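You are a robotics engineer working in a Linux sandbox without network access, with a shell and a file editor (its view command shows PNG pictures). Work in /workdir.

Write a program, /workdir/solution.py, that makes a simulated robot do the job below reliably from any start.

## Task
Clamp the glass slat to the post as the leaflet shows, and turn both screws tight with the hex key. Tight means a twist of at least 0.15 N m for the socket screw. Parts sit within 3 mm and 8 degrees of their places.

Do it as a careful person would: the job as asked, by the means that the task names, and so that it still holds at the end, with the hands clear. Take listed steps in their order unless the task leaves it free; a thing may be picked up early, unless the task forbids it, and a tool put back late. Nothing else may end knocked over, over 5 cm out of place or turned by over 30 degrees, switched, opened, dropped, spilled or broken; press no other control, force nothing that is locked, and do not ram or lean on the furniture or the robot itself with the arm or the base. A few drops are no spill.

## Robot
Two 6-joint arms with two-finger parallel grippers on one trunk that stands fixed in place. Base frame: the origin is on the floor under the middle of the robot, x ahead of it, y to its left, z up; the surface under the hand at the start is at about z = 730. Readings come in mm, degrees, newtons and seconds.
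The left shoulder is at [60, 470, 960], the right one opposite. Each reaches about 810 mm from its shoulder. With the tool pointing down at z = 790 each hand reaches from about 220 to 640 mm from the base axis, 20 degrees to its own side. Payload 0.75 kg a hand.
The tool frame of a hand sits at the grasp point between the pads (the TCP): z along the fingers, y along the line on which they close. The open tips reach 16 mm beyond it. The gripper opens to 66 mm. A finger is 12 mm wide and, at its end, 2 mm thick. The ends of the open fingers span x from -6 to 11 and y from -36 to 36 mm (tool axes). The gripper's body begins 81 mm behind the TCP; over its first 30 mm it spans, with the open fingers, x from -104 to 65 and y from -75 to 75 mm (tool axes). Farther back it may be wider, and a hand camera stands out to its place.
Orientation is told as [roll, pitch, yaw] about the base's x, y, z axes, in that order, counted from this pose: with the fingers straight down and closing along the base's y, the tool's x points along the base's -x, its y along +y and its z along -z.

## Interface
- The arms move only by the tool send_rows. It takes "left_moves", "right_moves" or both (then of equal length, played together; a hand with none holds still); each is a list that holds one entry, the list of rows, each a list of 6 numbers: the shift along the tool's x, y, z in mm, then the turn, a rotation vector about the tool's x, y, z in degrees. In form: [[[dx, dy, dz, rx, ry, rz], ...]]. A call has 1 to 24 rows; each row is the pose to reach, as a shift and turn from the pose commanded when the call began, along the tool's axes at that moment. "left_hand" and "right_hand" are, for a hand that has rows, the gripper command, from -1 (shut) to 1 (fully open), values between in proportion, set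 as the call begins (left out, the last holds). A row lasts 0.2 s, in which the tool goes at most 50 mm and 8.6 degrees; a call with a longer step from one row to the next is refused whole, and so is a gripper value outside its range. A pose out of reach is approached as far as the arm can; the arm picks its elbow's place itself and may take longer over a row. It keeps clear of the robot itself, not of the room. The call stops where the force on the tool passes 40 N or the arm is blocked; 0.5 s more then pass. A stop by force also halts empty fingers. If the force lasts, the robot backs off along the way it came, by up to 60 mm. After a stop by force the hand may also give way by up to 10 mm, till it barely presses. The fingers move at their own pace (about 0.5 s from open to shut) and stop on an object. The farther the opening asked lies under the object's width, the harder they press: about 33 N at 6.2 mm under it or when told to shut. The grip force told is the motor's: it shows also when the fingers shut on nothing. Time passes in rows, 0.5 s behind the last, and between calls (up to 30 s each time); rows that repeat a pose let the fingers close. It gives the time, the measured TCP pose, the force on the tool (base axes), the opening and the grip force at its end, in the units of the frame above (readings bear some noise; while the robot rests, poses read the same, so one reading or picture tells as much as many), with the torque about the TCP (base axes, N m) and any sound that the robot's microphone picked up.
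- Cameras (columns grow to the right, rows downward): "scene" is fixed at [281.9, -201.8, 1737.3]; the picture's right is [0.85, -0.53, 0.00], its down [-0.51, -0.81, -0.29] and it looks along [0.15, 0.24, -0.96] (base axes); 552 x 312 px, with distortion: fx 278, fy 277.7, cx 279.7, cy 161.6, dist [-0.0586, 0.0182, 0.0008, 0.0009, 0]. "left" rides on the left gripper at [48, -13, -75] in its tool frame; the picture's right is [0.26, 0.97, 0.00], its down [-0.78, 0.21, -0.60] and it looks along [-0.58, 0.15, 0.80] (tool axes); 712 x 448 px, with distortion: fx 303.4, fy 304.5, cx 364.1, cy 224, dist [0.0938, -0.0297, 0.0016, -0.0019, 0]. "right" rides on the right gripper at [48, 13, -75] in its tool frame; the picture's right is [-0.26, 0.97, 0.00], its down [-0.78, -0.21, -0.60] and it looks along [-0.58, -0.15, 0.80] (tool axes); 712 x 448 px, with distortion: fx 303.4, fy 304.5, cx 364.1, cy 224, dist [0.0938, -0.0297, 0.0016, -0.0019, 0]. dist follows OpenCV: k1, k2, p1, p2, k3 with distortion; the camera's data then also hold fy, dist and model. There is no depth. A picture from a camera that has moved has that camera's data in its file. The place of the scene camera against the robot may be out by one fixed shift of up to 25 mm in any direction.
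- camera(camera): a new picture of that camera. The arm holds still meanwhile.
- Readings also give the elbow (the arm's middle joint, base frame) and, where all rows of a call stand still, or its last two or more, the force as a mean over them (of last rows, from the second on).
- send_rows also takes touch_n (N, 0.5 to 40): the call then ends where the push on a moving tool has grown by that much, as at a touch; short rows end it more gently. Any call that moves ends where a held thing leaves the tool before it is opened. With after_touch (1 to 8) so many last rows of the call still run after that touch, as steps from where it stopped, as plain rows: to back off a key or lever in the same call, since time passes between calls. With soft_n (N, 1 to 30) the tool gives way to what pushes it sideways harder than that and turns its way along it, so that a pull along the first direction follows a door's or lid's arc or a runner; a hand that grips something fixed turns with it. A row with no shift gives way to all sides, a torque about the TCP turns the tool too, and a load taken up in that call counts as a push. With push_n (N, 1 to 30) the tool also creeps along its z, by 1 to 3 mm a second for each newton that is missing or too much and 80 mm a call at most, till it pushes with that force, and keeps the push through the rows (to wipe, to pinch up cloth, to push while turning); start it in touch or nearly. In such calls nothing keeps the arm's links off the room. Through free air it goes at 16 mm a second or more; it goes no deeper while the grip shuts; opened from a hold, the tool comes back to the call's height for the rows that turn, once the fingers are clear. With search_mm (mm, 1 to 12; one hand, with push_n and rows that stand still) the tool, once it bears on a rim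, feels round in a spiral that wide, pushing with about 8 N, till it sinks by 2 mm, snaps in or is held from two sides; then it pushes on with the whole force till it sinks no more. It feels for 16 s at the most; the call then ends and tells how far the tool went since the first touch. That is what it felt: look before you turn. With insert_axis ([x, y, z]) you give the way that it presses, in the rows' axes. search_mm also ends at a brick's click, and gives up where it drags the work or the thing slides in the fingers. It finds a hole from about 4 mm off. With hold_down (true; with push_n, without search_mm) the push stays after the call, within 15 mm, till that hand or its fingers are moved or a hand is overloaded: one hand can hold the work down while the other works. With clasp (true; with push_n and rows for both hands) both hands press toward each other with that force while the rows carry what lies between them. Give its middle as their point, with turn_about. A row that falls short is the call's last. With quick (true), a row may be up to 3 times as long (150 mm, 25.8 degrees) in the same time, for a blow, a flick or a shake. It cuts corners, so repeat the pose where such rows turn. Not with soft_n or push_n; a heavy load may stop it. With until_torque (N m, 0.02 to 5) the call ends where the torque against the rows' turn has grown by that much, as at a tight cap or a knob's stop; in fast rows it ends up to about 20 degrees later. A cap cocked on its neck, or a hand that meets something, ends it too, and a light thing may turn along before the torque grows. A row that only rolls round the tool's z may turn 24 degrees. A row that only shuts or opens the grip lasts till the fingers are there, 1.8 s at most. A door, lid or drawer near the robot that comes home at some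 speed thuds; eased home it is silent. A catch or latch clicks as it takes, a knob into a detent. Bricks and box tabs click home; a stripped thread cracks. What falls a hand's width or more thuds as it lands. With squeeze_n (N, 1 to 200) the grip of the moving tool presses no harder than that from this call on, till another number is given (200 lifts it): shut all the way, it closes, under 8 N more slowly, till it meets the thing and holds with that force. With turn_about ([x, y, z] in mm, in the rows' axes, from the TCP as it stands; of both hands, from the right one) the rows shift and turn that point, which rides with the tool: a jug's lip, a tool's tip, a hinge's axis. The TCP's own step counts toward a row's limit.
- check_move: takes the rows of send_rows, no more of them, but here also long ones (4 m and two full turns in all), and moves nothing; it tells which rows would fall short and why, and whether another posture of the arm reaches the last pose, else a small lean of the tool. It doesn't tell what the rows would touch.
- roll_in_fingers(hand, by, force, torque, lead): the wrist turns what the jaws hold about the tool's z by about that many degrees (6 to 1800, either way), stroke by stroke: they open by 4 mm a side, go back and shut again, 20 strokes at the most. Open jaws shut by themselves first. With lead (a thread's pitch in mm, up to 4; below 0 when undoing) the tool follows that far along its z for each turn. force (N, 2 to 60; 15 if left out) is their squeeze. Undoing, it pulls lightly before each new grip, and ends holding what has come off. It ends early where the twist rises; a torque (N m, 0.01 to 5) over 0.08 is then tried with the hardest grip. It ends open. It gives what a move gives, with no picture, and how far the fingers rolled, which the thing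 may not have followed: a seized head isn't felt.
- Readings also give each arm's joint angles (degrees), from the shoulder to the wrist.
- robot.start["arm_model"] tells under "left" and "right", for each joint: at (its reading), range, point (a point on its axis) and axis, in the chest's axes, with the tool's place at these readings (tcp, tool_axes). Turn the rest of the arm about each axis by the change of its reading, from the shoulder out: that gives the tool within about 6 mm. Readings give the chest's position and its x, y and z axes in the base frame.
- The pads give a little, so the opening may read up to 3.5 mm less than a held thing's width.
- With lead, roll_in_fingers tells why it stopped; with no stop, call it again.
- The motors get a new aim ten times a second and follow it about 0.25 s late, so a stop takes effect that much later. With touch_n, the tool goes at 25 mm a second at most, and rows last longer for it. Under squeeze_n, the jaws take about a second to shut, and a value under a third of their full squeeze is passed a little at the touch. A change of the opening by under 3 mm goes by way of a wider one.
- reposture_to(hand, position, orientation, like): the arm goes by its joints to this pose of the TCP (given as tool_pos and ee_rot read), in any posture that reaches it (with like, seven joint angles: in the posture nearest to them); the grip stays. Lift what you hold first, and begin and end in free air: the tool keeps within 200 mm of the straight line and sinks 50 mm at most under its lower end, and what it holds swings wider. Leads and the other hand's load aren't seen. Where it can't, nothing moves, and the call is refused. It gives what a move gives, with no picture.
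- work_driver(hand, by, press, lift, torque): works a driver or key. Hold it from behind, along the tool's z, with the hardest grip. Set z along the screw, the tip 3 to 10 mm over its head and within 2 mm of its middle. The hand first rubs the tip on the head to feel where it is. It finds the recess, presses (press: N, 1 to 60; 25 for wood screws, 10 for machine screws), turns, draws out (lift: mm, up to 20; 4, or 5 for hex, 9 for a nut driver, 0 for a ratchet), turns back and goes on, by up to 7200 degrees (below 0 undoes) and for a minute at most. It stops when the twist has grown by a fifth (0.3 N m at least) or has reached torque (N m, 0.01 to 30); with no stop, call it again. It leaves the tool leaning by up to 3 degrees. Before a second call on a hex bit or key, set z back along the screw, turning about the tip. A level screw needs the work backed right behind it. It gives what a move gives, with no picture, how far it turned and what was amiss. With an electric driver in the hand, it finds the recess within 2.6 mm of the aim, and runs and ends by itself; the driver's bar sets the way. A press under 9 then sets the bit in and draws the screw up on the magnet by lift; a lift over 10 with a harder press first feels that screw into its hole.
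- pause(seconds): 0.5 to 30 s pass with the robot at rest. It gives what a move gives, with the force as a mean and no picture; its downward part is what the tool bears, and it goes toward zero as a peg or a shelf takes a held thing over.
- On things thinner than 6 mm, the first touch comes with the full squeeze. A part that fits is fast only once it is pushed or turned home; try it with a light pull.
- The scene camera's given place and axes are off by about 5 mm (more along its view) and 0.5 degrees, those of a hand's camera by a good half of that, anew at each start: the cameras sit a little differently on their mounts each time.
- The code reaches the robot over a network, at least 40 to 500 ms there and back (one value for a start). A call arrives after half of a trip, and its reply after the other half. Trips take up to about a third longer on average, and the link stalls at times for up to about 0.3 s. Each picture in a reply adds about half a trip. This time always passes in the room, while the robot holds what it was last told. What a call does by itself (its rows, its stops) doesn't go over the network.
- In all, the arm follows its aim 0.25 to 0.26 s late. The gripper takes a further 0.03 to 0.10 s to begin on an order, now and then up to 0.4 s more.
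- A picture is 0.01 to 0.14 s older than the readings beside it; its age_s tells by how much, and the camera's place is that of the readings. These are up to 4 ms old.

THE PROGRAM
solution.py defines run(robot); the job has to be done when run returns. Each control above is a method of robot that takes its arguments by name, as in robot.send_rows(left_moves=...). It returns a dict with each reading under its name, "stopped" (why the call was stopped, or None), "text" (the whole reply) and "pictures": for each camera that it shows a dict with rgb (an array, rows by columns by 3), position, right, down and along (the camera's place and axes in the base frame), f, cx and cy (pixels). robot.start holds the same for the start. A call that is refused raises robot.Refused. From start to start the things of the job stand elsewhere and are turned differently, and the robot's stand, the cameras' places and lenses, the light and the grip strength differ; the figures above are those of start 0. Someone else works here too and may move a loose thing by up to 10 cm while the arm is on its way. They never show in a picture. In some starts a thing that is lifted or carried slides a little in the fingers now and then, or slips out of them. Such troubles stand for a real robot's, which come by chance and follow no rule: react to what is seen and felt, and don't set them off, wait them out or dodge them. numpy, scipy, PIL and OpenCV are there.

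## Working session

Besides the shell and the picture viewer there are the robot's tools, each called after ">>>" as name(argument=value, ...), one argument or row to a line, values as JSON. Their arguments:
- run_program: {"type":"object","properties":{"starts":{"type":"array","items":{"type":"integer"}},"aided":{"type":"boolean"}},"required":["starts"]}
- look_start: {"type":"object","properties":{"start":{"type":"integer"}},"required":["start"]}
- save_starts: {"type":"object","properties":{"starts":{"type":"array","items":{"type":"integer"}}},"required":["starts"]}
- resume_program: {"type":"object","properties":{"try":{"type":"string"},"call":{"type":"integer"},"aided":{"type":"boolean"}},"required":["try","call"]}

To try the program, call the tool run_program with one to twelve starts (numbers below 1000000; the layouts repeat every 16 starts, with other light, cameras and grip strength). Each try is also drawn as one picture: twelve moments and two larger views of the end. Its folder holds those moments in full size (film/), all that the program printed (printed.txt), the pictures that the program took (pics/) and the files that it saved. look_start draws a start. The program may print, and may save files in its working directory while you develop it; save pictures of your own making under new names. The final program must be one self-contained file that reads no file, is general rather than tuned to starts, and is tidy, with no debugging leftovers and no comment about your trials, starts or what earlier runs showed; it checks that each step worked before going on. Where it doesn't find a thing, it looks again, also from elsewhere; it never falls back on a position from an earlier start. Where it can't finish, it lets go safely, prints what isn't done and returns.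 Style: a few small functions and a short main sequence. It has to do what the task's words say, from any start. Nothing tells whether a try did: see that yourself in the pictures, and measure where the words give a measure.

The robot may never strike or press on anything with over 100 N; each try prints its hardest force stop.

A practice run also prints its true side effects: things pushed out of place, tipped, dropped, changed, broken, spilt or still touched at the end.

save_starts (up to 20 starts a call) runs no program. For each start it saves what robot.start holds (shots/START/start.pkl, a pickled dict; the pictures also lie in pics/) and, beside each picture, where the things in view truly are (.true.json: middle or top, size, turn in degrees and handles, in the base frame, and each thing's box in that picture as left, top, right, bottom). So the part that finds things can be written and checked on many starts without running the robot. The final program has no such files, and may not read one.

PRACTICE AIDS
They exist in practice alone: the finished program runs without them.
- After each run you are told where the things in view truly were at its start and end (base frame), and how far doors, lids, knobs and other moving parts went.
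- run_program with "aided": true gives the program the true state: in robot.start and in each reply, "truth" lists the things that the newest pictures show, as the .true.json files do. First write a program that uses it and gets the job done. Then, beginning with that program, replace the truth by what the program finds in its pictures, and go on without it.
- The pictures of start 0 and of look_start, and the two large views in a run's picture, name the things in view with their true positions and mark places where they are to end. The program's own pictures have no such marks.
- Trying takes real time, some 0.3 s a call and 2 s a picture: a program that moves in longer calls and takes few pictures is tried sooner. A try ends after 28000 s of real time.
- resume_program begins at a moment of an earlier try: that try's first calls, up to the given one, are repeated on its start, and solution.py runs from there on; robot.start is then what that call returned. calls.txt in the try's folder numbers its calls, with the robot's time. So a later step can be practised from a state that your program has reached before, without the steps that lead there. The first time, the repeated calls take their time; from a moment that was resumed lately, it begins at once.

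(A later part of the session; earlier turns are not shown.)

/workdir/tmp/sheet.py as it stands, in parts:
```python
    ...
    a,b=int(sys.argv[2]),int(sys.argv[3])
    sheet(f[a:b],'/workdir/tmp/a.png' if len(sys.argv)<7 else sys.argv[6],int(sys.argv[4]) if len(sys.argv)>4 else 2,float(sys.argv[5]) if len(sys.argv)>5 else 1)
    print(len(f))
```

```bash
cd /workdir; cat > tmp/vs.py <<'E'
import sys,glob,cv2,numpy as np
# vs.py RUN start list cols [x0 y0 x1 y1] [scale]
d=glob.glob('/workdir/runs/%03d_start%s'%(int(sys.argv[1]),sys.argv[2]))[0]; idx=[int(i) for i in sys.argv[3].split(',')]; cols=int(sys.argv[4])
c=[2*int(x) for x in sys.argv[5:9]] or [0,0,1424,896]; k=float(sys.argv[9]) if len(sys.argv)>9 else min(1,1600/cols/(c[2]-c[0]))
ims=[]
for i in idx:
    f=glob.glob(f'{d}/v{i:03d}*.jpg')[0]; im=cv2.resize(cv2.imread(f)[c[1]:c[3],c[0]:c[2]],None,fx=k,fy=k,interpolation=cv2.INTER_AREA); cv2.putText(im,f.split('/')[-1][1:-4],(4,16),0,.55,(0,0,255),2); ims.append(im)
h,w=ims[0].shape[:2]; W=np.zeros((h*((len(ims)+cols-1)//cols),w*cols,3),np.uint8)
for j,i in enumerate(ims): W[j//cols*h:j//cols*h+i.shape[0],j%cols*w:j%cols*w+i.shape[1]]=i[:h,:w]
cv2.imwrite('/workdir/tmp/a.png',W)
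E
cat runs/013_start0/dbg.txt | sed 's/  */ /g'; python3 tmp/vs.py 13 0 1,2,3,4,5,13 3 200 0 520 260
```

```text
pick 0.76 [ 374. -192.4 742. ]
pick 0.77 [ 374.2 -192.3 742. ]
miss [-0.3 -0.5 0. -0.1 0.3 0.2]
width 6.3 33.0 [ 2.6 -0.2 30.3]
held 0.64 [-0.5 -0.1 -0.1 -0.5 0.1 -0. ]
post 0.67 [381.1 11.6 742.2]
try 0 0 [0.6 0.5 2. ]
 [-0.5 -1.6 0.6] [3.5, 5.5, 0.0]
 [-1. -2.2 -0. ] [0.6, 0.7, 1.7]
 [-1. -2.2 -0.1] [-0.7, -0.4, 4.8]
 [-0.9 -2.2 -0.1] [-1.1, -0.5, 9.4]
 [-0.8 -2.2 -0.1] [-0.6, -0.9, 12.2]
held 0.83 [-0. -0.1 -0.1 -0.1 0.8 -0. ]
post 0.7 [ 0.2 0.2 0.6 0. -0.1 0.1]
try 0 1 [-0.5 0.9 1.5]
 [0.5 2.9 1.6] [-2.8, -3.4, 1.9]
 [ 0.2 2.2 -0.1] [-2.4, -4.9, 5.1]
 [ 0.4 2.4 -0.1] [-2.4, -4.4, 9.1]
 [ 0.6 2.7 -0.2] [-0.3, -1.6, 17.0]
 [ 0.8 2.9 -0.1] [-5.6, -10.1, 19.0]
held 0.83 [ 0. -0.2 -0.1 0. 0.9 -0. ]
post 0.65 [-0.1 0.1 0.6 0. -0.2 0.1]
try 0 -1.5 [-0.4 -1.5 3.3]
 [-0.7 -1.9 3.3] [-2.6, -4.1, 1.0]
 [-1.3 -2.7 -0.3] [-1.7, -5.5, 3.5]
 [-1.2 -2.6 -0.3] [-0.2, -0.8, 10.3]
 [-1.2 -2.5 -0.4] [-5.0, -6.7, 14.0]
 [-0.9 -2.2 -0.3] [-5.2, -7.9, 18.2]
held 0.74 [-0. -0.2 -0.1 0.2 0.9 -0. ]
post 0.66 [-0.1 0.1 0.5 -0. -0.1 0.1]
try 1.5 0 [ 1.2 -0.1 1.6]
 [ 0.1 -0.9 -0.2] [3.7, 4.2, -1.0]
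 [-1.2 -0.6 -0.4] [0.8, 0.1, 1.7]
 [-1.2 -0.5 -0.4] [-2.6, -5.7, 6.5]
 [-0.3 -0.3 -4.7] [2.9, 3.0, 3.6]
held 0.78 [-0. -0.1 -0.1 -0.1 1.1 -0. ]
post 0.4 [-1.5 -0.5 -0.2 -0. 0.2 -0. ]
try -1.5 0 [-1.1 1. 4.8]
 [-0.6 1.9 5. ] [-4.4, -4.8, 0.6]
 [-1.2 1.4 2.1] [-2.2, -3.9, 2.6]
 [-1.6 0.9 -0.1] [-3.1, -5.5, 6.7]
 [-1.5 1.1 -0.2] [-2.8, -4.9, 10.5]
 [-1.2 1.4 -0.3] [-4.7, -8.2, 17.3]
held 0.74 [ 0. -0.2 -0.1 -0.1 1. -0. ]
post 0.59 [-2.1 -2.2 -0.2 -0.2 0.3 0.1]
try 0 2.2 [-0.2 2.2 1.7]
 [1.3 3.9 1.7] [0.4, 2.7, 0.1]
 [1.9 3.4 1.8] [-3.7, -4.4, 0.3]
 [ 1.7 2.6 -0. ] [-3.0, -4.6, 3.5]
 [ 1.9 2.7 -0.1] [-5.8, -8.4, 8.0]
 [ 2.1 3. -0.1] [-6.5, -9.7, 13.8]
held 0.72 [-0.1 -0.1 -0.1 -0.1 0.9 -0. ]
post 0.67 [-2.1 -2.5 -0.1 -0.2 0.1 -0.1]
try 2.2 0 [2.3 0.5 2.7]
 [ 0.7 -0.3 1.8] [-2.0, -4.8, 0.3]
 [1. 0. 1.8] [2.5, 2.5, 1.0]
 [ 0.5 -1. -0. ] [-2.0, -4.8, 4.5]
 [ 0.5 -0.9 -0.1] [-0.6, -1.6, 10.9]
 [ 0.6 -1. -0.1] [-3.6, -7.5, 13.5]
held 0.79 [ 0.1 -0.1 -0.1 0. 1.1 -0. ]
post 0.68 [-2.3 -2.6 0.2 -0.1 0.1 -0.1]
try -3 0 [-2.1 -0.2 2.9]
 [-1.9 1.3 3.2] [-0.3, -1.4, -0.8]
 [-2.1 2.6 3.2] [-2.6, -5.4, 0.4]
 [-2.9 1.6 1.7] [-3.0, -5.9, 1.1]
 [-3.2 1.6 -0.3] [-4.5, -9.0, 6.5]
 [-3. 1.9 -0.4] [-2.7, -5.7, 12.4]
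held 0.79 [ 0. -0.1 -0.1 -0.1 1. -0. ]
post 0.55 [-2. -1.8 -0.1 -0.3 0.3 0.3]
try 0 -3 [-0.2 -3.7 2.7]
 [ 0.1 -4.7 1.7] [-2.6, -3.7, 2.0]
 [-0.2 -5.1 -0.4] [-0.6, -2.3, 7.7]
 [-0. -4.8 -0.5] [-5.3, -10.0, 12.8]
 [-0.1 -4.5 -0.2] [-0.9, -3.0, 17.4]
 [ 0.1 -4.2 -0.3] [-1.2, -4.2, 20.7]
held 0.7 [-0. -0.2 -0.1 0. 1.1 -0. ]
post 0.67 [-2.2 -2.5 0.2 -0.1 0.1 -0.1]
```

View /workdir/tmp/a.png

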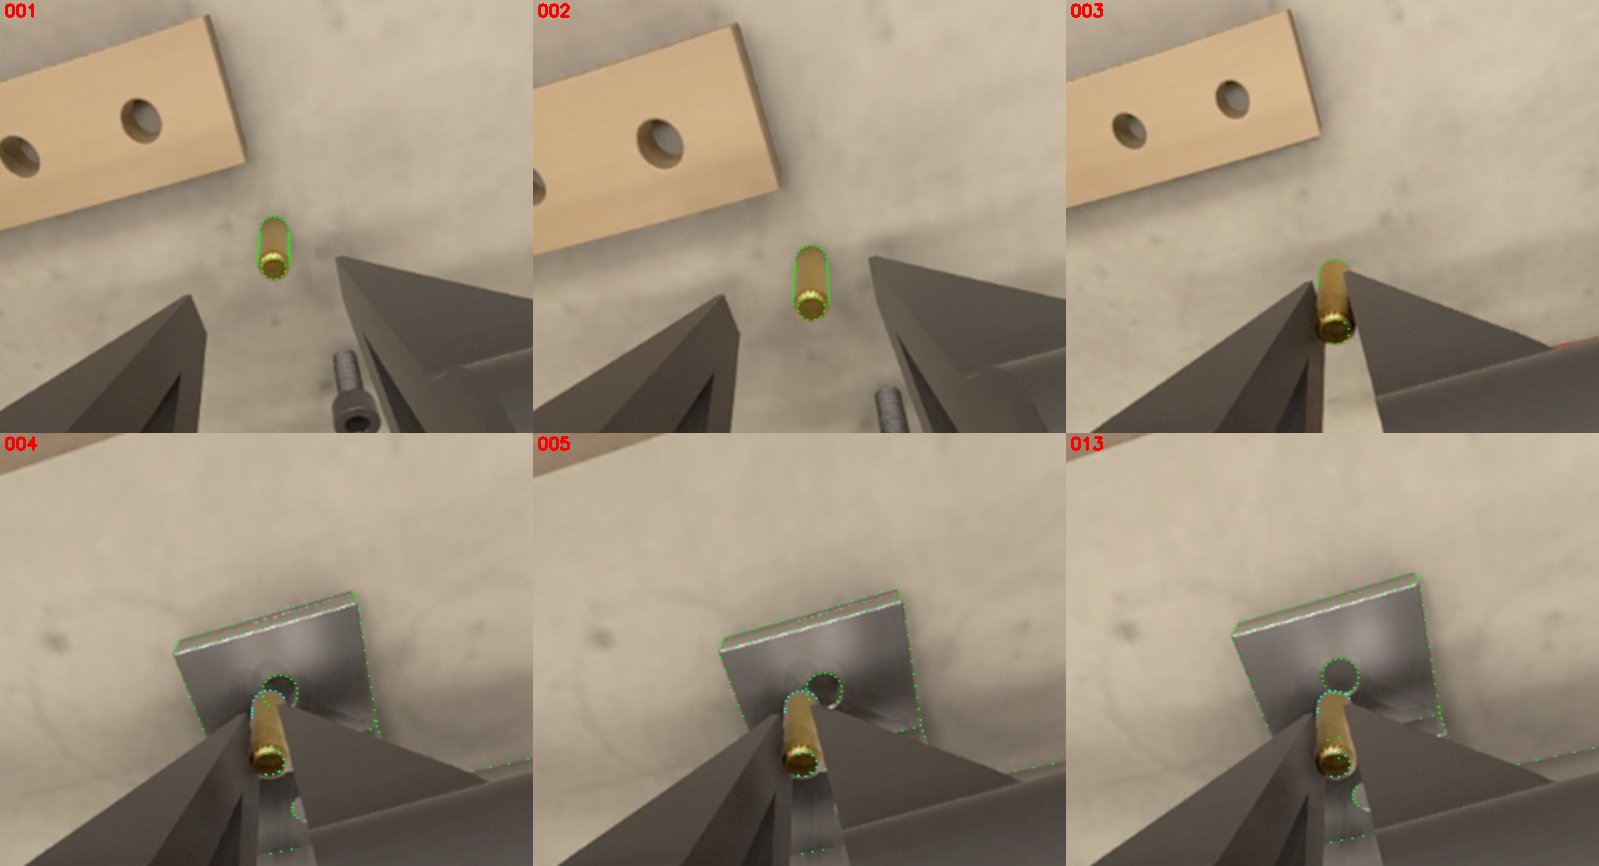

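```bash
cd /workdir; ls; wc -l src/*.py tmp/*.py
```

```text
pics
runs
shots
solution.py
src
start0
tmp
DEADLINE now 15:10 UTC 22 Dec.
Lag model (deg): -a*lever/100 + (b + c*lever/100)*sign; a=[0,.3,.13,.68,.27,0] b=[.18,.11,.53,.16,.3,.24] c=[0,.22,0..]. Landing scatter 0.5 mm (vertical moves) to 1.3 mm. Force reading = contact + sign-of-motion friction (radial +-8 N), z is clean.
   60 src/a_geometry.py
  203 src/b_vision.py
   54 src/c_shapes.py
  184 src/d_arm.py
   80 src/e_bench.py
   12 tmp/an1.py
   15 tmp/an2.py
   18 tmp/an3.py
   10 tmp/an4.py
   11 tmp/an5.py
   12 tmp/an6.py
   36 tmp/an7.py
   20 tmp/an8.py
   30 tmp/arm1.py
   21 tmp/armfit.py
   54 tmp/calfinger.py
   25 tmp/caljig.py
   20 tmp/calparts.py
   26 tmp/calparts2.py
   17 tmp/calpost.py
   83 tmp/dev.py
   31 tmp/exp.py
   12 tmp/geo.py
   32 tmp/kin.py
   33 tmp/lib0.py
    9 tmp/logrobot.py
   15 tmp/plot.py
   17 tmp/sheet.py
   16 tmp/t_jig.py
   10 tmp/vs.py
 1166 total
```

```bash
cd /workdir; cat src/a_geometry.py src/b_vision.py src/c_shapes.py
```

```text
import copy

import cv2
import numpy as np
from scipy.optimize import least_squares
from scipy.spatial.transform import Rotation

cv2.setNumThreads(1)
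X, Y, Z = np.eye(3)


# ---------------------------------------------------------------- poses (4 x 4, mm)

def turn(axis, degrees):
    return cv2.Rodrigues(np.radians(np.asarray(axis, float) * degrees))[0]


def pose(position=(0, 0, 0), rotation=np.eye(3)):
    T = np.eye(4)
    T[:3, :3], T[:3, 3] = rotation, position
    return T


def flat(x, y, z, yaw=0.0):
    return pose((x, y, z), turn(Z, yaw))


def inv(T):
    return pose(-T[:3, :3].T @ T[:3, 3], T[:3, :3].T)


def carry(T, points):
    return np.asarray(points, float) @ T[:3, :3].T + T[:3, 3]


def unit(v):
    return v / (np.linalg.norm(v, axis=-1, keepdims=True) + 1e-12)


def yaw_of(T):
    return np.degrees(np.arctan2(T[1, 0], T[0, 0]))


def tilt_of(T):
    return np.degrees(np.arccos(np.clip(T[2, 2], -1, 1)))


def wrap(degrees, period=360):
    return (degrees + period / 2) % period - period / 2


def twist(T, goal):
    """Shift (mm) and turn (degrees, about T's origin, in base axes) that lead from T to goal."""
    spin = Rotation.from_matrix(goal[:3, :3] @ T[:3, :3].T).as_rotvec(degrees=True)
    return np.r_[goal[:3, 3] - T[:3, 3], spin]


def moved(T, by):
    by = np.r_[by, 0, 0, 0]
    return pose(T[:3, 3] + by[:3], turn(by[3:6], 1) @ T[:3, :3])
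from a_geometry import *


# ---------------------------------------------------------------- shapes and their fit to a picture

class Shape:
    """Sample points on the edges of a rigid thing, and the blocks that hide what lies behind it."""

    def __init__(self, spacing=3.0):
        self.spacing, self.blocks = spacing, []
        self.edges = np.zeros((0, 14))          # point, tangent, two face normals, rounding, weight

    def add(self, points, tangents, face_a, face_b, rounding=0.0, weight=1.0):
        n = len(points)
        columns = [np.broadcast_to(np.asarray(v, float), (n, 3)) for v in (points, tangents, face_a, face_b)]
        self.edges = np.vstack([self.edges, np.hstack(columns + [np.full((n, 2), (rounding, weight))])])
        return self

    def line(self, a, b, face_a, face_b, rounding=0.0, weight=1.0, count=None):
        a, b = np.array(a, float), np.array(b, float)
        count = count or max(2, round(np.linalg.norm(b - a) / self.spacing))
        points = a + (b - a) * ((np.arange(count) + 0.5) / count)[:, None]
        return self.add(points, unit(b - a), face_a, face_b, rounding, weight)

    def box(self, low, high, rounding=0.0, weight=1.0):
        self.blocks.append((np.add(low, 0.3 * rounding), np.subtract(high, 0.3 * rounding)))
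        ends = np.array([low, high], float) + [[rounding], [-rounding]]
        for k in range(3):
            i, j = (k + 1) % 3, (k + 2) % 3
            for u in (0, 1):
                for v in (0, 1):
                    a = np.zeros(3)
                    a[i], a[j], a[k] = ends[u, i], ends[v, j], ends[0, k]
                    b = a + np.eye(3)[k] * (ends[1, k] - ends[0, k])
                    self.line(a, b, np.eye(3)[i] * (2 * u - 1), np.eye(3)[j] * (2 * v - 1), rounding, weight)
        return self

    def ring(self, centre, radius, face=Z, outer=False, weight=1.0, count=20):
        """The rim of a hole, or with outer the end of a rod."""
        angle = np.arange(count) * 2 * np.pi / count
        out = np.c_[np.cos(angle), np.sin(angle), np.zeros(count)]
        return self.add(centre + radius * out, np.cross(Z, out), face, out if outer else face, 0, weight)

    def rod(self, x, y, low, high, radius, weight=1.0):
        for side in (radius, -radius):
            self.line((x, y, low), (x, y, high), (0, 0, 0), (0, 0, 0), side, weight)
        return self

    def outline(self, eye):
        """Points and tangents of the edges as they show from eye, and their weights (0: hidden)."""
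        point, tangent, face_a, face_b = (self.edges[:, i:i + 3] for i in (0, 3, 6, 9))
        rounding, weight = self.edges[:, 12], self.edges[:, 13]
        view = unit(eye - point)
        a, b = (face_a * view).sum(1), (face_b * view).sum(1)
        rod = ~face_a.any(1)
        across, middle = unit(np.cross(tangent, view)), unit(face_a + face_b)
        across *= np.where((across * middle).sum(1) < 0, -1, 1)[:, None]
        crease = (a > 0) & (b > 0)
        point = point + rounding[:, None] * np.where(crease[:, None], middle, across)
        shown = rod | (np.maximum(a, b) > 0.05)
        return point, tangent, weight * shown * np.where(crease & (rounding > 0.8), 0.2, 1) * ~self.hides(eye, point)

    def hides(self, eye, points, margin=-0.25):
        hidden = np.zeros(len(points), bool)
        step = 1 / (eye - points + 1e-9)
        for low, high in self.blocks:
            a, b = (low - margin - points) * step, (high + margin - points) * step
            enter, leave = np.minimum(a, b).max(1), np.maximum(a, b).min(1)
            hidden |= (enter < leave) & (leave > 0) & (enter < 1)
        return hidden


class View:
    """A picture, the pose of its camera, and which pixels show the room rather than the fingers."""

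    def __init__(self, picture, camera=None):
        self.rgb = np.asarray(picture["rgb"], np.float32)
        self.focal = np.array([picture["f"], picture.get("fy", picture["f"])])
        self.centre = np.array([picture["cx"], picture["cy"]])
        self.dist = np.array(picture.get("dist", np.zeros(5)), float)
        axes = np.array([picture["right"], picture["down"], picture["along"]], float).T
        self.camera = pose(picture["position"], Rotation.from_matrix(axes).as_matrix()) if camera is None else camera
        self.free = np.ones(self.rgb.shape[:2], np.uint8)
        self.tone = cv2.GaussianBlur(60 * np.log(self.rgb + 25), (0, 0), 0.7)

    def only(self, mask):
        """The same view with no edges but those of the mask."""
        view = copy.copy(self)
        view.tone = cv2.GaussianBlur(np.float32(mask) * 60, (0, 0), 1.5)[..., None].repeat(2, 2)
        return view

    def project(self, points):
        p = carry(inv(self.camera), points)
        xy = np.clip(p[..., :2] / np.maximum(p[..., 2:], 1), -1.7, 1.7)
        x, y = xy[..., 0], xy[..., 1]
        k1, k2, p1, p2, k3 = self.dist
        r = x * x + y * y
        gain = 1 + r * (k1 + r * (k2 + r * k3))
        bent = np.stack([x * gain + 2 * p1 * x * y + p2 * (r + 2 * x * x),
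                         y * gain + p1 * (r + 2 * y * y) + 2 * p2 * x * y], -1)
        return np.where((r < 2.5)[..., None] & (p[..., 2:] > 1), bent * self.focal + self.centre, -99)

    def rays(self, pixels):
        seen = (np.asarray(pixels, float).reshape(-1, 1, 2) - self.centre) / self.focal
        xy = cv2.undistortPoints(seen, np.eye(3), self.dist).reshape(-1, 2)
        return unit(np.c_[xy, np.ones(len(xy))] @ self.camera[:3, :3].T)

    def on_plane(self, pixels, z):
        eye, rays = self.camera[:3, 3], self.rays(pixels)
        return eye + rays * ((z - eye[2]) / np.minimum(rays[:, 2:], -0.05))

    def sample(self, image, pixels, mode=cv2.INTER_LINEAR):
        grid = np.asarray(pixels, np.float32)
        found = cv2.remap(image, grid.reshape(len(grid), -1, 2), None, mode)
        return found.reshape(grid.shape[:-1] + image.shape[2:])

    def shows(self, pixels, border=4):
        inside = ((pixels > border) & (pixels < np.array(self.free.shape[::-1]) - 1 - border)).all(-1)
        return inside & (self.sample(self.free, pixels, cv2.INTER_NEAREST) > 0)

    def edges_of(self, shape, T, others=()):
        """The shape's visible edge points in the room, their pixels, normals in the picture and weights."""
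        eye = self.camera[:3, 3]
        points, tangents, weight = shape.outline(carry(inv(T), eye))
        points, tangents = carry(T, points), tangents @ T[:3, :3].T
        pixels = self.project(points)
        along = self.project(points + 0.5 * tangents) - pixels
        keep = (weight > 0) & self.shows(pixels) & (np.linalg.norm(along, axis=1) > 0.08)
        for other, place in others:
            keep &= ~other.hides(carry(inv(place), eye), carry(inv(place), points), 0.3)
        self.kept = keep
        return points[keep], pixels[keep], unit(along[keep]) @ [[0, 1], [-1, 0]], weight[keep]

    def steps(self, pixels, normals, reach):
        """Offsets along the normals, and how sharply the picture changes across each (0 to 1)."""
        offsets = np.arange(-reach - 1, reach + 1.01, 0.5)
        line = pixels[:, None] + offsets[:, None] * normals[:, None]
        side = normals[:, None] @ [[0, 1.5], [-1.5, 0]]
        tone = sum(self.sample(self.tone, line + k * side) for k in (-1, 0, 1)) / 3
        change = np.sqrt(((tone[:, 2:] - tone[:, :-2]) ** 2).mean(2))
        return offsets[1:-1], change * self.shows(line[:, 1:-1], 2)

    def match(self, pixels, normals, reach):
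        """For each edge point, the offset to the likeliest edge of the picture, and its strength."""
        offsets, change = self.steps(pixels, normals, reach)
        left, mid, right = change[:, :-2], change[:, 1:-1], change[:, 2:]
        peak = (mid >= left) & (mid > right) & (left > 0) & (right > 0)
        strength = peak * mid ** 2 / (mid ** 2 + 6)
        best = (strength * mid ** 0.3 * np.exp(-(offsets[1:-1] / reach) ** 2)).argmax(1)
        at = np.arange(len(best)), best
        bend = np.minimum(left[at] - 2 * mid[at] + right[at], -1e-6)
        return offsets[1:-1][best] + np.clip(0.25 * (left[at] - right[at]) / bend, -0.3, 0.3), strength[at]

    def slopes(self, points, normals, origin):
        """How far each edge point moves along its normal per mm and per degree of a twist about origin."""
        here = self.project(points)
        shift = np.stack([((self.project(points + 0.1 * e) - here) * normals).sum(1) for e in (X, Y, Z)], 1) * 10
        return np.c_[shift, np.radians(np.cross(points - origin, shift))]

    def fit(self, shape, guess, spread, others=(), reaches=(8, 6, 4, 3, 2, 2), start=None):
        """The pose near guess (spread: its covariance) that lays the shape on the picture's edges, and the
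        share of its visible edges that are found."""
        prior = np.linalg.inv(spread + 1e-6 * np.eye(6))
        T = guess if start is None else start
        for reach in reaches:
            points, pixels, normals, weight = self.edges_of(shape, T, others)
            if len(points) < 8:
                return guess, 0.0
            offset, strength = self.match(pixels, normals, reach)
            slope, step = self.slopes(points, normals, T[:3, 3]), np.zeros(6)
            for scale in (0.6, 0.4, 0.25):
                trust = weight * strength / (1 + ((offset - slope @ step) / (scale * reach)) ** 2) ** 2 * 2 / reach
                step = np.linalg.solve(slope.T @ (trust[:, None] * slope) + prior,
                                       slope.T @ (trust * offset) + prior @ twist(T, guess))
            T = moved(T, step)
        hit = strength * (abs(offset - slope @ step) < 1.2)
        return T, (weight * hit).sum() / (weight.sum() + 3)

    def sweep(self, shape, T, others=(), reach=30):
        """T shifted across the view to where its outline best meets the picture's edges."""
        points, pixels, normals, weight = self.edges_of(shape, T, others)
        if len(points) < 8:
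            return T
        offsets, change = self.steps(pixels, normals, 1.5 * reach)
        change = cv2.GaussianBlur(change ** 2 / (change ** 2 + 12), (0, 0), sigmaX=2.5, sigmaY=0.01)
        axis = np.arange(-reach, reach + 1, 1.5)
        shifts = np.stack(np.meshgrid(axis, axis), -1).reshape(-1, 2)
        column = np.clip(np.rint((shifts @ normals.T - offsets[0]) * 2).astype(int), 0, len(offsets) - 1)
        score = change[np.arange(len(points)), column] @ weight * (1 - 0.1 * (shifts ** 2).sum(1) / reach ** 2)
        middle = np.median(pixels, 0)
        a, b = self.rays([middle, middle + shifts[score.argmax()]])
        return moved(T, (b - a) * np.median(np.linalg.norm(points - self.camera[:3, 3], axis=1)))


def spread(*sigmas):
    return np.diag(np.square(np.array(sigmas, float)))


def swing(T, pivot, shift, degrees):
    """The covariance of T that comes of a shift, and of a turn about pivot."""
    lever = np.eye(6)
    lever[:3, 3:] = np.radians(np.cross(np.eye(3), T[:3, 3] - pivot)).T
    return lever @ spread(*[shift] * 3, *[degrees] * 3) @ lever.T
from b_vision import *

# ---------------------------------------------------------------- the things (x away from the robot as assembled)

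BOARD = 742.0
CLAMPS = (-62, 62)


def jig_shape():
    shape = Shape(6).box((-85, -145, 0), (85, 145, 18), 2.2)
    shape.spacing = 4
    for side in (-1, 1):
        for x0, x1, y0, y1, top in ((-57.5, -44.5, 47.6, 76.5, 34), (10.4, 24.5, 92, 112, 29),
                                    (65.5, 79.6, 92, 112, 29), (31, 59, 115.7, 131.6, 29)):
            shape.box((x0, min(side * y0, side * y1), 18), (x1, max(side * y0, side * y1), top), weight=0.6)
    return shape


def post_shape():
    shape = Shape(5).box((-20, -115, 0), (20, 115, 40), 1.9)
    shape.spacing = 3
    for y in CLAMPS:
        shape.box((-45.9, y - 21.9, 0), (-20, y + 21.9, 20), 0.3).box((-77.9, y - 21.9, 0), (-46, y + 21.9, 10), 0.3)
        shape.ring((-33, y, 20), 4.2).ring((-62, y, 10), 4.4)
    return shape


def finger_shape(width):
    shape = Shape()
    for side in (-1, 1):
        y = side * width / 2
        shape.line((8.5, y, 15.2), (-1.2, y, 15.2), X, X, count=8, weight=2)
        shape.line((-1.2, y, 15.2), (-19.2, y + side * 4.96, -35), X, X, count=25)
        shape.line((8.5, y + side * 2.3, 15.2), (16.1, y + side * 18.1, -22), X, X, count=25)
    return shape


FINGER_HULLS = [np.array(corners, float) for corners in (
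    [(8.5, 0, 15.2), (8.5, 2.3, 15.2), (-1.2, 0, 15.2), (-1.2, 2.3, 15.2), (-19.2, 5, -35), (-27, 7, -57),
     (20, 25, -40), (20, 7, -40), (10, 8, -57)],
    [(22, 6, -42), (22, 27, -42), (25, 6, -50), (25, 27, -50), (25, 6, -58), (25, 27, -58), (20, 6, -64),
     (20, 27, -64), (20, 7, -38), (20, 27, -38), (0, 8, -60)])]
JIG, POST = jig_shape(), post_shape()
PLATE = Shape(6).box((-85, -145, 0), (85, 145, 18), 2.2)
COVER = (Shape(2.5).box((-13, -22, 0), (12, 22, 20), 0.3).box((-45, -22, 9.7), (-13, 22, 20), 0.3)
         .box((-44, -20, 4.3), (-14, 20, 9.7), weight=0.7).ring((0, 0, 20), 4.45))
PAD = Shape(2.5).box((-15, -20, 0), (15, 20, 6)).ring((0, 0, 6), 4.7)
GLASS = Shape(4).box((-29, -105, 0), (29, 105, 8)).ring((14.5, -62, 8), 5).ring((14.5, 62, 8), 5)
PIN = Shape(1.5).rod(0, 0, 1.2, 23.8, 3.9).ring((0, 0, 25), 2.85, outer=True, count=12).ring((0, 0, 1), 3.9, -Z, True)
SCREW = (Shape(1.5).rod(0, 0, 1, 26, 3.9).rod(0, 0, 26, 34, 6.4).ring((0, 0, 34), 6.3, outer=True)
         .ring((0, 0, 0.8), 3.8, -Z, True))
SCREW.blocks.append((np.array([-5.6, -5.6, 26.3]), np.array([5.6, 5.6, 33.7])))
KEY = Shape(2.5).box((-9, -38, 90), (9, 38, 108), 4).rod(0, 0, 0, 90, 3.2)
STAND = Shape(3).box((-18, -18, 0), (18, 18, 45))
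```

```bash
cd /workdir; cat src/d_arm.py src/e_bench.py
```

```text
from c_shapes import *

# ---------------------------------------------------------------- an arm (joint angles in degrees)

UPPER, FORE, HAND, BEND = 305.85, 300.0, 199.7, 11.227
DOWN = np.diag([-1.0, 1, -1])
TIP = np.array([3.0, 0, 15.2])                              # between the ends of the fingers, in tool axes
SAG = np.array([0, 0.3, 0.13, 0.68, 0.27, 0]) / 100         # per mm that the hand's weight acts beside a joint
PLAY = np.array([0.18, 0.11, 0.53, 0.16, 0.3, 0.24])        # by which a joint trails its aim
SHOULDER = np.eye(6)[1]


class Trouble(Exception):
    pass


def chain(q):
    """The tool's pose from the shoulder, the joints' axes, and a point on each."""
    base = turn(Z, q[0])
    elbow = base @ turn(Y, q[1] + BEND) @ (0, 0, UPPER)
    fore = base @ turn(Y, q[1] + q[2] - 90)
    wrist = elbow + FORE * fore[:, 0]
    hand = fore @ turn(X, q[3]) @ turn(Y, q[4])
    tool = pose(wrist + HAND * hand[:, 0], hand @ turn(X, q[5]) @ turn(Y, 90))
    axes = np.array([Z, base[:, 1], base[:, 1], fore[:, 0], hand[:, 1], hand[:, 0]])
    return tool, axes, np.array([0 * Z, 0 * Z, elbow, wrist, wrist, wrist])


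def joints(T):
    x, y, z = wrist = T[:3, 3] - HAND * T[:3, 2]
    span = min(np.linalg.norm(wrist), UPPER + FORE - 2)
    base = np.degrees(np.arctan2(y, x))
    rise = np.arctan2(np.hypot(x, y), z) - np.arccos((UPPER ** 2 + span ** 2 - FORE ** 2) / (2 * UPPER * span))
    fold = np.arccos((span ** 2 - UPPER ** 2 - FORE ** 2) / (2 * UPPER * FORE))
    hand = (turn(Z, base) @ turn(Y, np.degrees(rise + fold) - 90)).T @ T[:3, :3] @ turn(Y, -90)
    return np.r_[base, np.degrees(rise) - BEND, np.degrees(fold) + BEND,
                 Rotation.from_matrix(hand).as_euler("XYX", degrees=True)]


def sag_and_play(q):
    tool, axes, points = chain(q)
    lever = (axes * np.cross(carry(tool, (0, 0, -90)) - points, -Z)).sum(1)
    return SAG * lever, PLAY + SHOULDER * 0.0022 * abs(lever)


def hand_at(point, yaw, lean=0.0, spot=TIP):
    """The tool pose with its spot at point; at yaw 0 it closes along y and leans its fingers toward +x."""
    rotation = turn(Z, yaw) @ turn(Y, -lean) @ DOWN
    return pose(np.asarray(point) - rotation @ spot, rotation)


class Arm:
    def __init__(self, robot, side):
        self.robot, self.side, self.sign = robot, side, 1 if side == "left" else -1
        self.shoulder = np.array([60.0, 470 * self.sign, 960])
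        self.error = np.zeros(9)                            # joint offsets and a shift: from readings to the room
        self.heading = np.zeros(6)                          # the way each joint last went, -1 to 1
        self.read(robot.start, resume=True)
        mount = pose((48, -13 * self.sign, -75), turn(Z, -90 - 14.84 * self.sign) @ turn(X, 36.62) @ turn(Z, 180))
        view, fingers = View(robot.start["pictures"][side], mount), finger_shape(self.width)
        seen, _ = view.fit(fingers, pose(), spread(3, 3, 3, 0.3, 0.3, 0.3), start=view.sweep(fingers, pose(), reach=26))
        self.mount = inv(seen) @ mount

    def read(self, reply, resume=False):
        """Take in a reply; with resume, also reckon the motors' aim anew from where the arm stands."""
        rotation = Rotation.from_euler("xyz", reply[self.side + "_ee_rot"], degrees=True).as_matrix() @ DOWN
        self.q = joints(pose(reply[self.side + "_tool_pos"] - self.shoulder, rotation))
        self.width, self.reply = reply[self.side + "_width"], reply
        if resume:
            sag, play = sag_and_play(self.q)
            self.aim = self.q - sag + play * self.heading

    def place(self, q, error=None):
        error = self.error if error is None else error
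        return moved(chain(q + error[:6])[0], self.shoulder + error[6:])

    def solve(self, T):
        return joints(moved(T, -self.shoulder - self.error[6:])) - self.error[:6]

    @property
    def tool(self):
        return self.place(self.q)

    def strain(self, T):
        """Above 0 where the pose is out of reach, and the lower the more at ease the arm is there."""
        q = self.solve(T)
        span = np.linalg.norm(T[:3, 3] - HAND * T[:3, 2] - self.shoulder - self.error[6:])
        return max(span - 592, 230 - span, 2 * (abs(q[5]) - 165), 2 * (18 - q[4]), 2 * (q[4] - 118), abs(q[3]) - 85)

    def route(self, *goals, pace=45.0):
        """The motors' aims that take the tool through the goals on straight lines."""
        q, aims = self.q, []
        for goal in goals:
            first, last, start = q, self.solve(goal), self.place(q)
            way = twist(start, goal)[:3]
            count = int(max(np.linalg.norm(way) / pace, np.linalg.norm(last - first) / 9)) + 1
            for share in np.arange(1, count + 1) / count:
                before = q
                q = self.solve(pose(start[:3, 3] + share * way, self.place(first + share * (last - first))[:3, :3]))
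                self.heading = np.clip(self.heading + (q - before) / 0.2, -1, 1)
                sag, play = sag_and_play(q)
                aims.append(q - sag + play * self.heading)
        return aims

    def send(self, aims=(), opening=None, **options):
        drive({self: list(aims) or [self.aim]}, {self: opening}, **options)

    def move(self, *goals, pace=45.0, opening=None):
        self.send(self.route(*goals, pace=pace), opening)

    def nudge(self, change):
        """The aim that turns the joints by a small change, their play taken up."""
        heading = np.clip(self.heading + change / 0.12, -1, 1)
        aim = self.aim + change + 0.8 * sag_and_play(self.q)[1] * (heading - self.heading)
        self.heading = heading
        return aim

    def slopes(self, spot):
        """The twist of the tool about its spot for a degree of each joint."""
        tool, axes, points = chain(self.q + self.error[:6])
        return np.c_[np.radians(np.cross(axes, carry(tool, spot) - points)), axes].T

    def miss(self, goal, spot):
        return twist(self.tool @ pose(spot), goal @ pose(spot))

    def correction(self, goal, spot, leeway):
        """The small joint change that best brings the tool to goal, reversing as few joints as it can."""
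        slopes, miss = self.slopes(spot) / leeway[:, None], self.miss(goal, spot) / leeway
        cost = np.full(6, 0.3)
        for _ in range(3):
            change = np.linalg.solve(slopes.T @ slopes + np.diag(cost), slopes.T @ miss)
            cost = 0.2 + sag_and_play(self.q)[1] * (1.3 - self.heading * np.sign(change)) / (abs(change) + 0.03)
        return change

    def settle(self, goal, spot=TIP, across=0.6, along=1.5, tilt=1.2, tries=10):
        """Correct until the tool's spot is that near its goal."""
        for _ in range(tries):
            miss = self.miss(goal, spot)
            if np.hypot(*miss[:2]) < across and abs(miss[2]) < along and np.linalg.norm(miss[3:]) < tilt:
                return True
            self.send([self.nudge(0.85 * self.correction(goal, spot, np.repeat([across, along, tilt], (2, 1, 3)) / 3))])
        return False

    def grip(self, opening, **options):
        self.send([self.aim] * 3, opening, **options)

    def look(self):
        """A view from the hand's camera, with the fingers marked as hiding the room."""
        view = View(self.robot.camera(camera=self.side)["pictures"][self.side], self.mount)
        for side in (-1, 1):
            for hull in FINGER_HULLS:
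                corners = carry(inv(self.mount), (hull + (0, self.width / 2, 0)) * (1, side, 1))
                xy = corners[:, :2] / corners[:, 2:]
                pixels = xy * (1 + 0.07 * np.minimum((xy ** 2).sum(1, keepdims=True), 1)) * view.focal + view.centre
                cv2.fillConvexPoly(view.free, cv2.convexHull(np.int32(pixels.round())), 0)
        view.free = cv2.erode(view.free, np.ones((5, 5), np.uint8))
        view.camera = self.tool @ self.mount
        return view


def drive(routes, openings=None, **options):
    """Play the routes of one or both arms together, in rows as short as the robot asks for."""
    count = max(map(len, routes.values()))
    paths = {arm: [arm.aim, *aims, *[aims[-1]] * (count - len(aims))] for arm, aims in routes.items()}
    rows = []
    for i in range(count):
        steps = [twist(chain(path[i])[0], chain(path[i + 1])[0]) for path in paths.values()]
        parts = int(max(max(np.linalg.norm(step[:3]) / 48, np.linalg.norm(step[3:]) / 8.2) for step in steps)) + 1
        rows += [{arm: path[i] + (path[i + 1] - path[i]) * (k + 1) / parts for arm, path in paths.items()}
                 for k in range(parts)]
    for first in range(0, len(rows), 24):
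        batch, call = rows[first:first + 24], dict(options)
        for arm in routes:
            start = inv(chain(arm.aim)[0])
            call[arm.side + "_moves"] = [[twist(pose(), start @ chain(row[arm])[0]).tolist() for row in batch]]
            if (openings or {}).get(arm) is not None:
                call[arm.side + "_hand"] = float(np.clip(openings[arm] / 33 - 1, -1, 1))
        reply = arm.robot.send_rows(**call)
        for arm in routes:
            arm.aim = batch[-1][arm]
            arm.read(reply, resume=bool(reply["stopped"]))
        if reply["stopped"]:
            print("STOPPED", reply["stopped"])
            return
from d_arm import *

# ---------------------------------------------------------------- finding the jig, and gauging the arms by it


def is_orange(rgb):
    red, green, blue = np.moveaxis(rgb + 8, -1, 0)
    return (red > 1.85 * green) & (red > 2 * blue)


def parking(arm):
    return hand_at((330, 480 * arm.sign, 990), -20 * arm.sign)


def vantage(arm, point, distance, yaw, lean=0.0):
    """A pose within reach from which the hand's camera has the point just short of the fingertips."""
    for more in range(0, 60, 5):
        T = hand_at(point, yaw, lean + more, arm.mount[:3, 3] + distance * unit(np.array([-0.33, 0.09 * arm.sign, 1])))
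        if arm.strain(T) < 0:
            return T
    return None


def jig_from_above(robot):
    view = View(robot.camera(camera="scene")["pictures"]["scene"])
    grid = np.stack(np.meshgrid(np.arange(200, 850, 2.0), np.arange(-500, 500, 2.0), BOARD + 18), -1)[:, :, 0]
    _, labels, stats, _ = cv2.connectedComponentsWithStats(np.uint8(is_orange(view.sample(view.rgb, view.project(grid)))))
    if len(stats) < 2 or stats[1:, 4].max() < 3000:
        raise Trouble("the jig is not to be seen")
    (x, y), _, angle = cv2.minAreaRect(np.float32(grid[labels == 1 + stats[1:, 4].argmax()][:, :2]))
    return flat(x, y, BOARD, wrap(angle, 90))


def sight_jig(view, guess, shift, degrees, others=()):
    """The jig's pose as the view has it, starting from the outline of its orange plate."""
    doubt, plate = swing(guess, view.camera[:3, 3], shift, degrees), view.only(is_orange(view.rgb))
    rough, _ = plate.fit(PLATE, guess, doubt, others, (30, 20, 14, 9), plate.sweep(PLATE, guess, others, 60))
    return max((view.fit(JIG, guess, doubt, others, start=start) for start in (rough, guess)), key=lambda fit: fit[1])


def gauge(arms, jig, sights):
    """Set the arms' errors so that all sights (arm, joints, jig in tool axes) agree; give the jig's pose."""
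    usual = np.r_[[0.6, 0.5, 0.6, 2.5, 2.5, 2.5, 6, 6, 4] * 2, 12, 12, 1]

    def unpack(values):
        return dict(zip(arms, values[:18].reshape(2, 9))), jig @ flat(*values[18:20], 0, values[20])

    def misfit(values):
        errors, place = unpack(values)
        misses = [twist(arm.place(q, errors[arm]) @ seen, place) / np.repeat([0.3, 0.1], 3) for arm, q, seen in sights]
        return np.r_[values / usual, np.arcsinh(np.ravel(misses) / 2) * 2]

    errors, place = unpack(least_squares(misfit, np.zeros(21), x_scale=usual, max_nfev=20).x)
    for arm in arms:
        arm.error = errors[arm]
    return place


def calibrate(robot, arms):
    """Let each hand look at the jig from several sides; give the jig's pose."""
    drive({arm: arm.route(moved(arm.tool, (0, 0, max(0, 1000 - arm.tool[2, 3]))), parking(arm)) for arm in arms})
    jig = rough = jig_from_above(robot)
    sights = []
    for arm in arms:
        known = 0
        for yaw, lean, distance in ((10, 10, 330), (45, 0, 290), (85, 5, 300), (55, 25, 260), (-20, 15, 280),
                                    (25, -10, 250), (70, 15, 330), (0, 25, 300), (35, 10, 350)):
            stand = vantage(arm, carry(jig, (-20, 30 * arm.sign, 18)), distance, -yaw * arm.sign, lean)
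            if stand is None or known >= 6:
                continue
            arm.move(stand)
            seen, found = sight_jig(arm.look(), jig, *((5, 1.5) if known else (10, 4)))
            print(arm.side, round(found, 2), twist(jig, seen).round(1))
            if found > 0.68:
                sights.append((arm, arm.q, inv(arm.tool) @ seen))
                jig, known = gauge(arms, rough, sights), known + 1
        if known < 4:
            raise Trouble(f"the {arm.side} camera cannot make out the jig")
        arm.move(parking(arm))
    return jig
```

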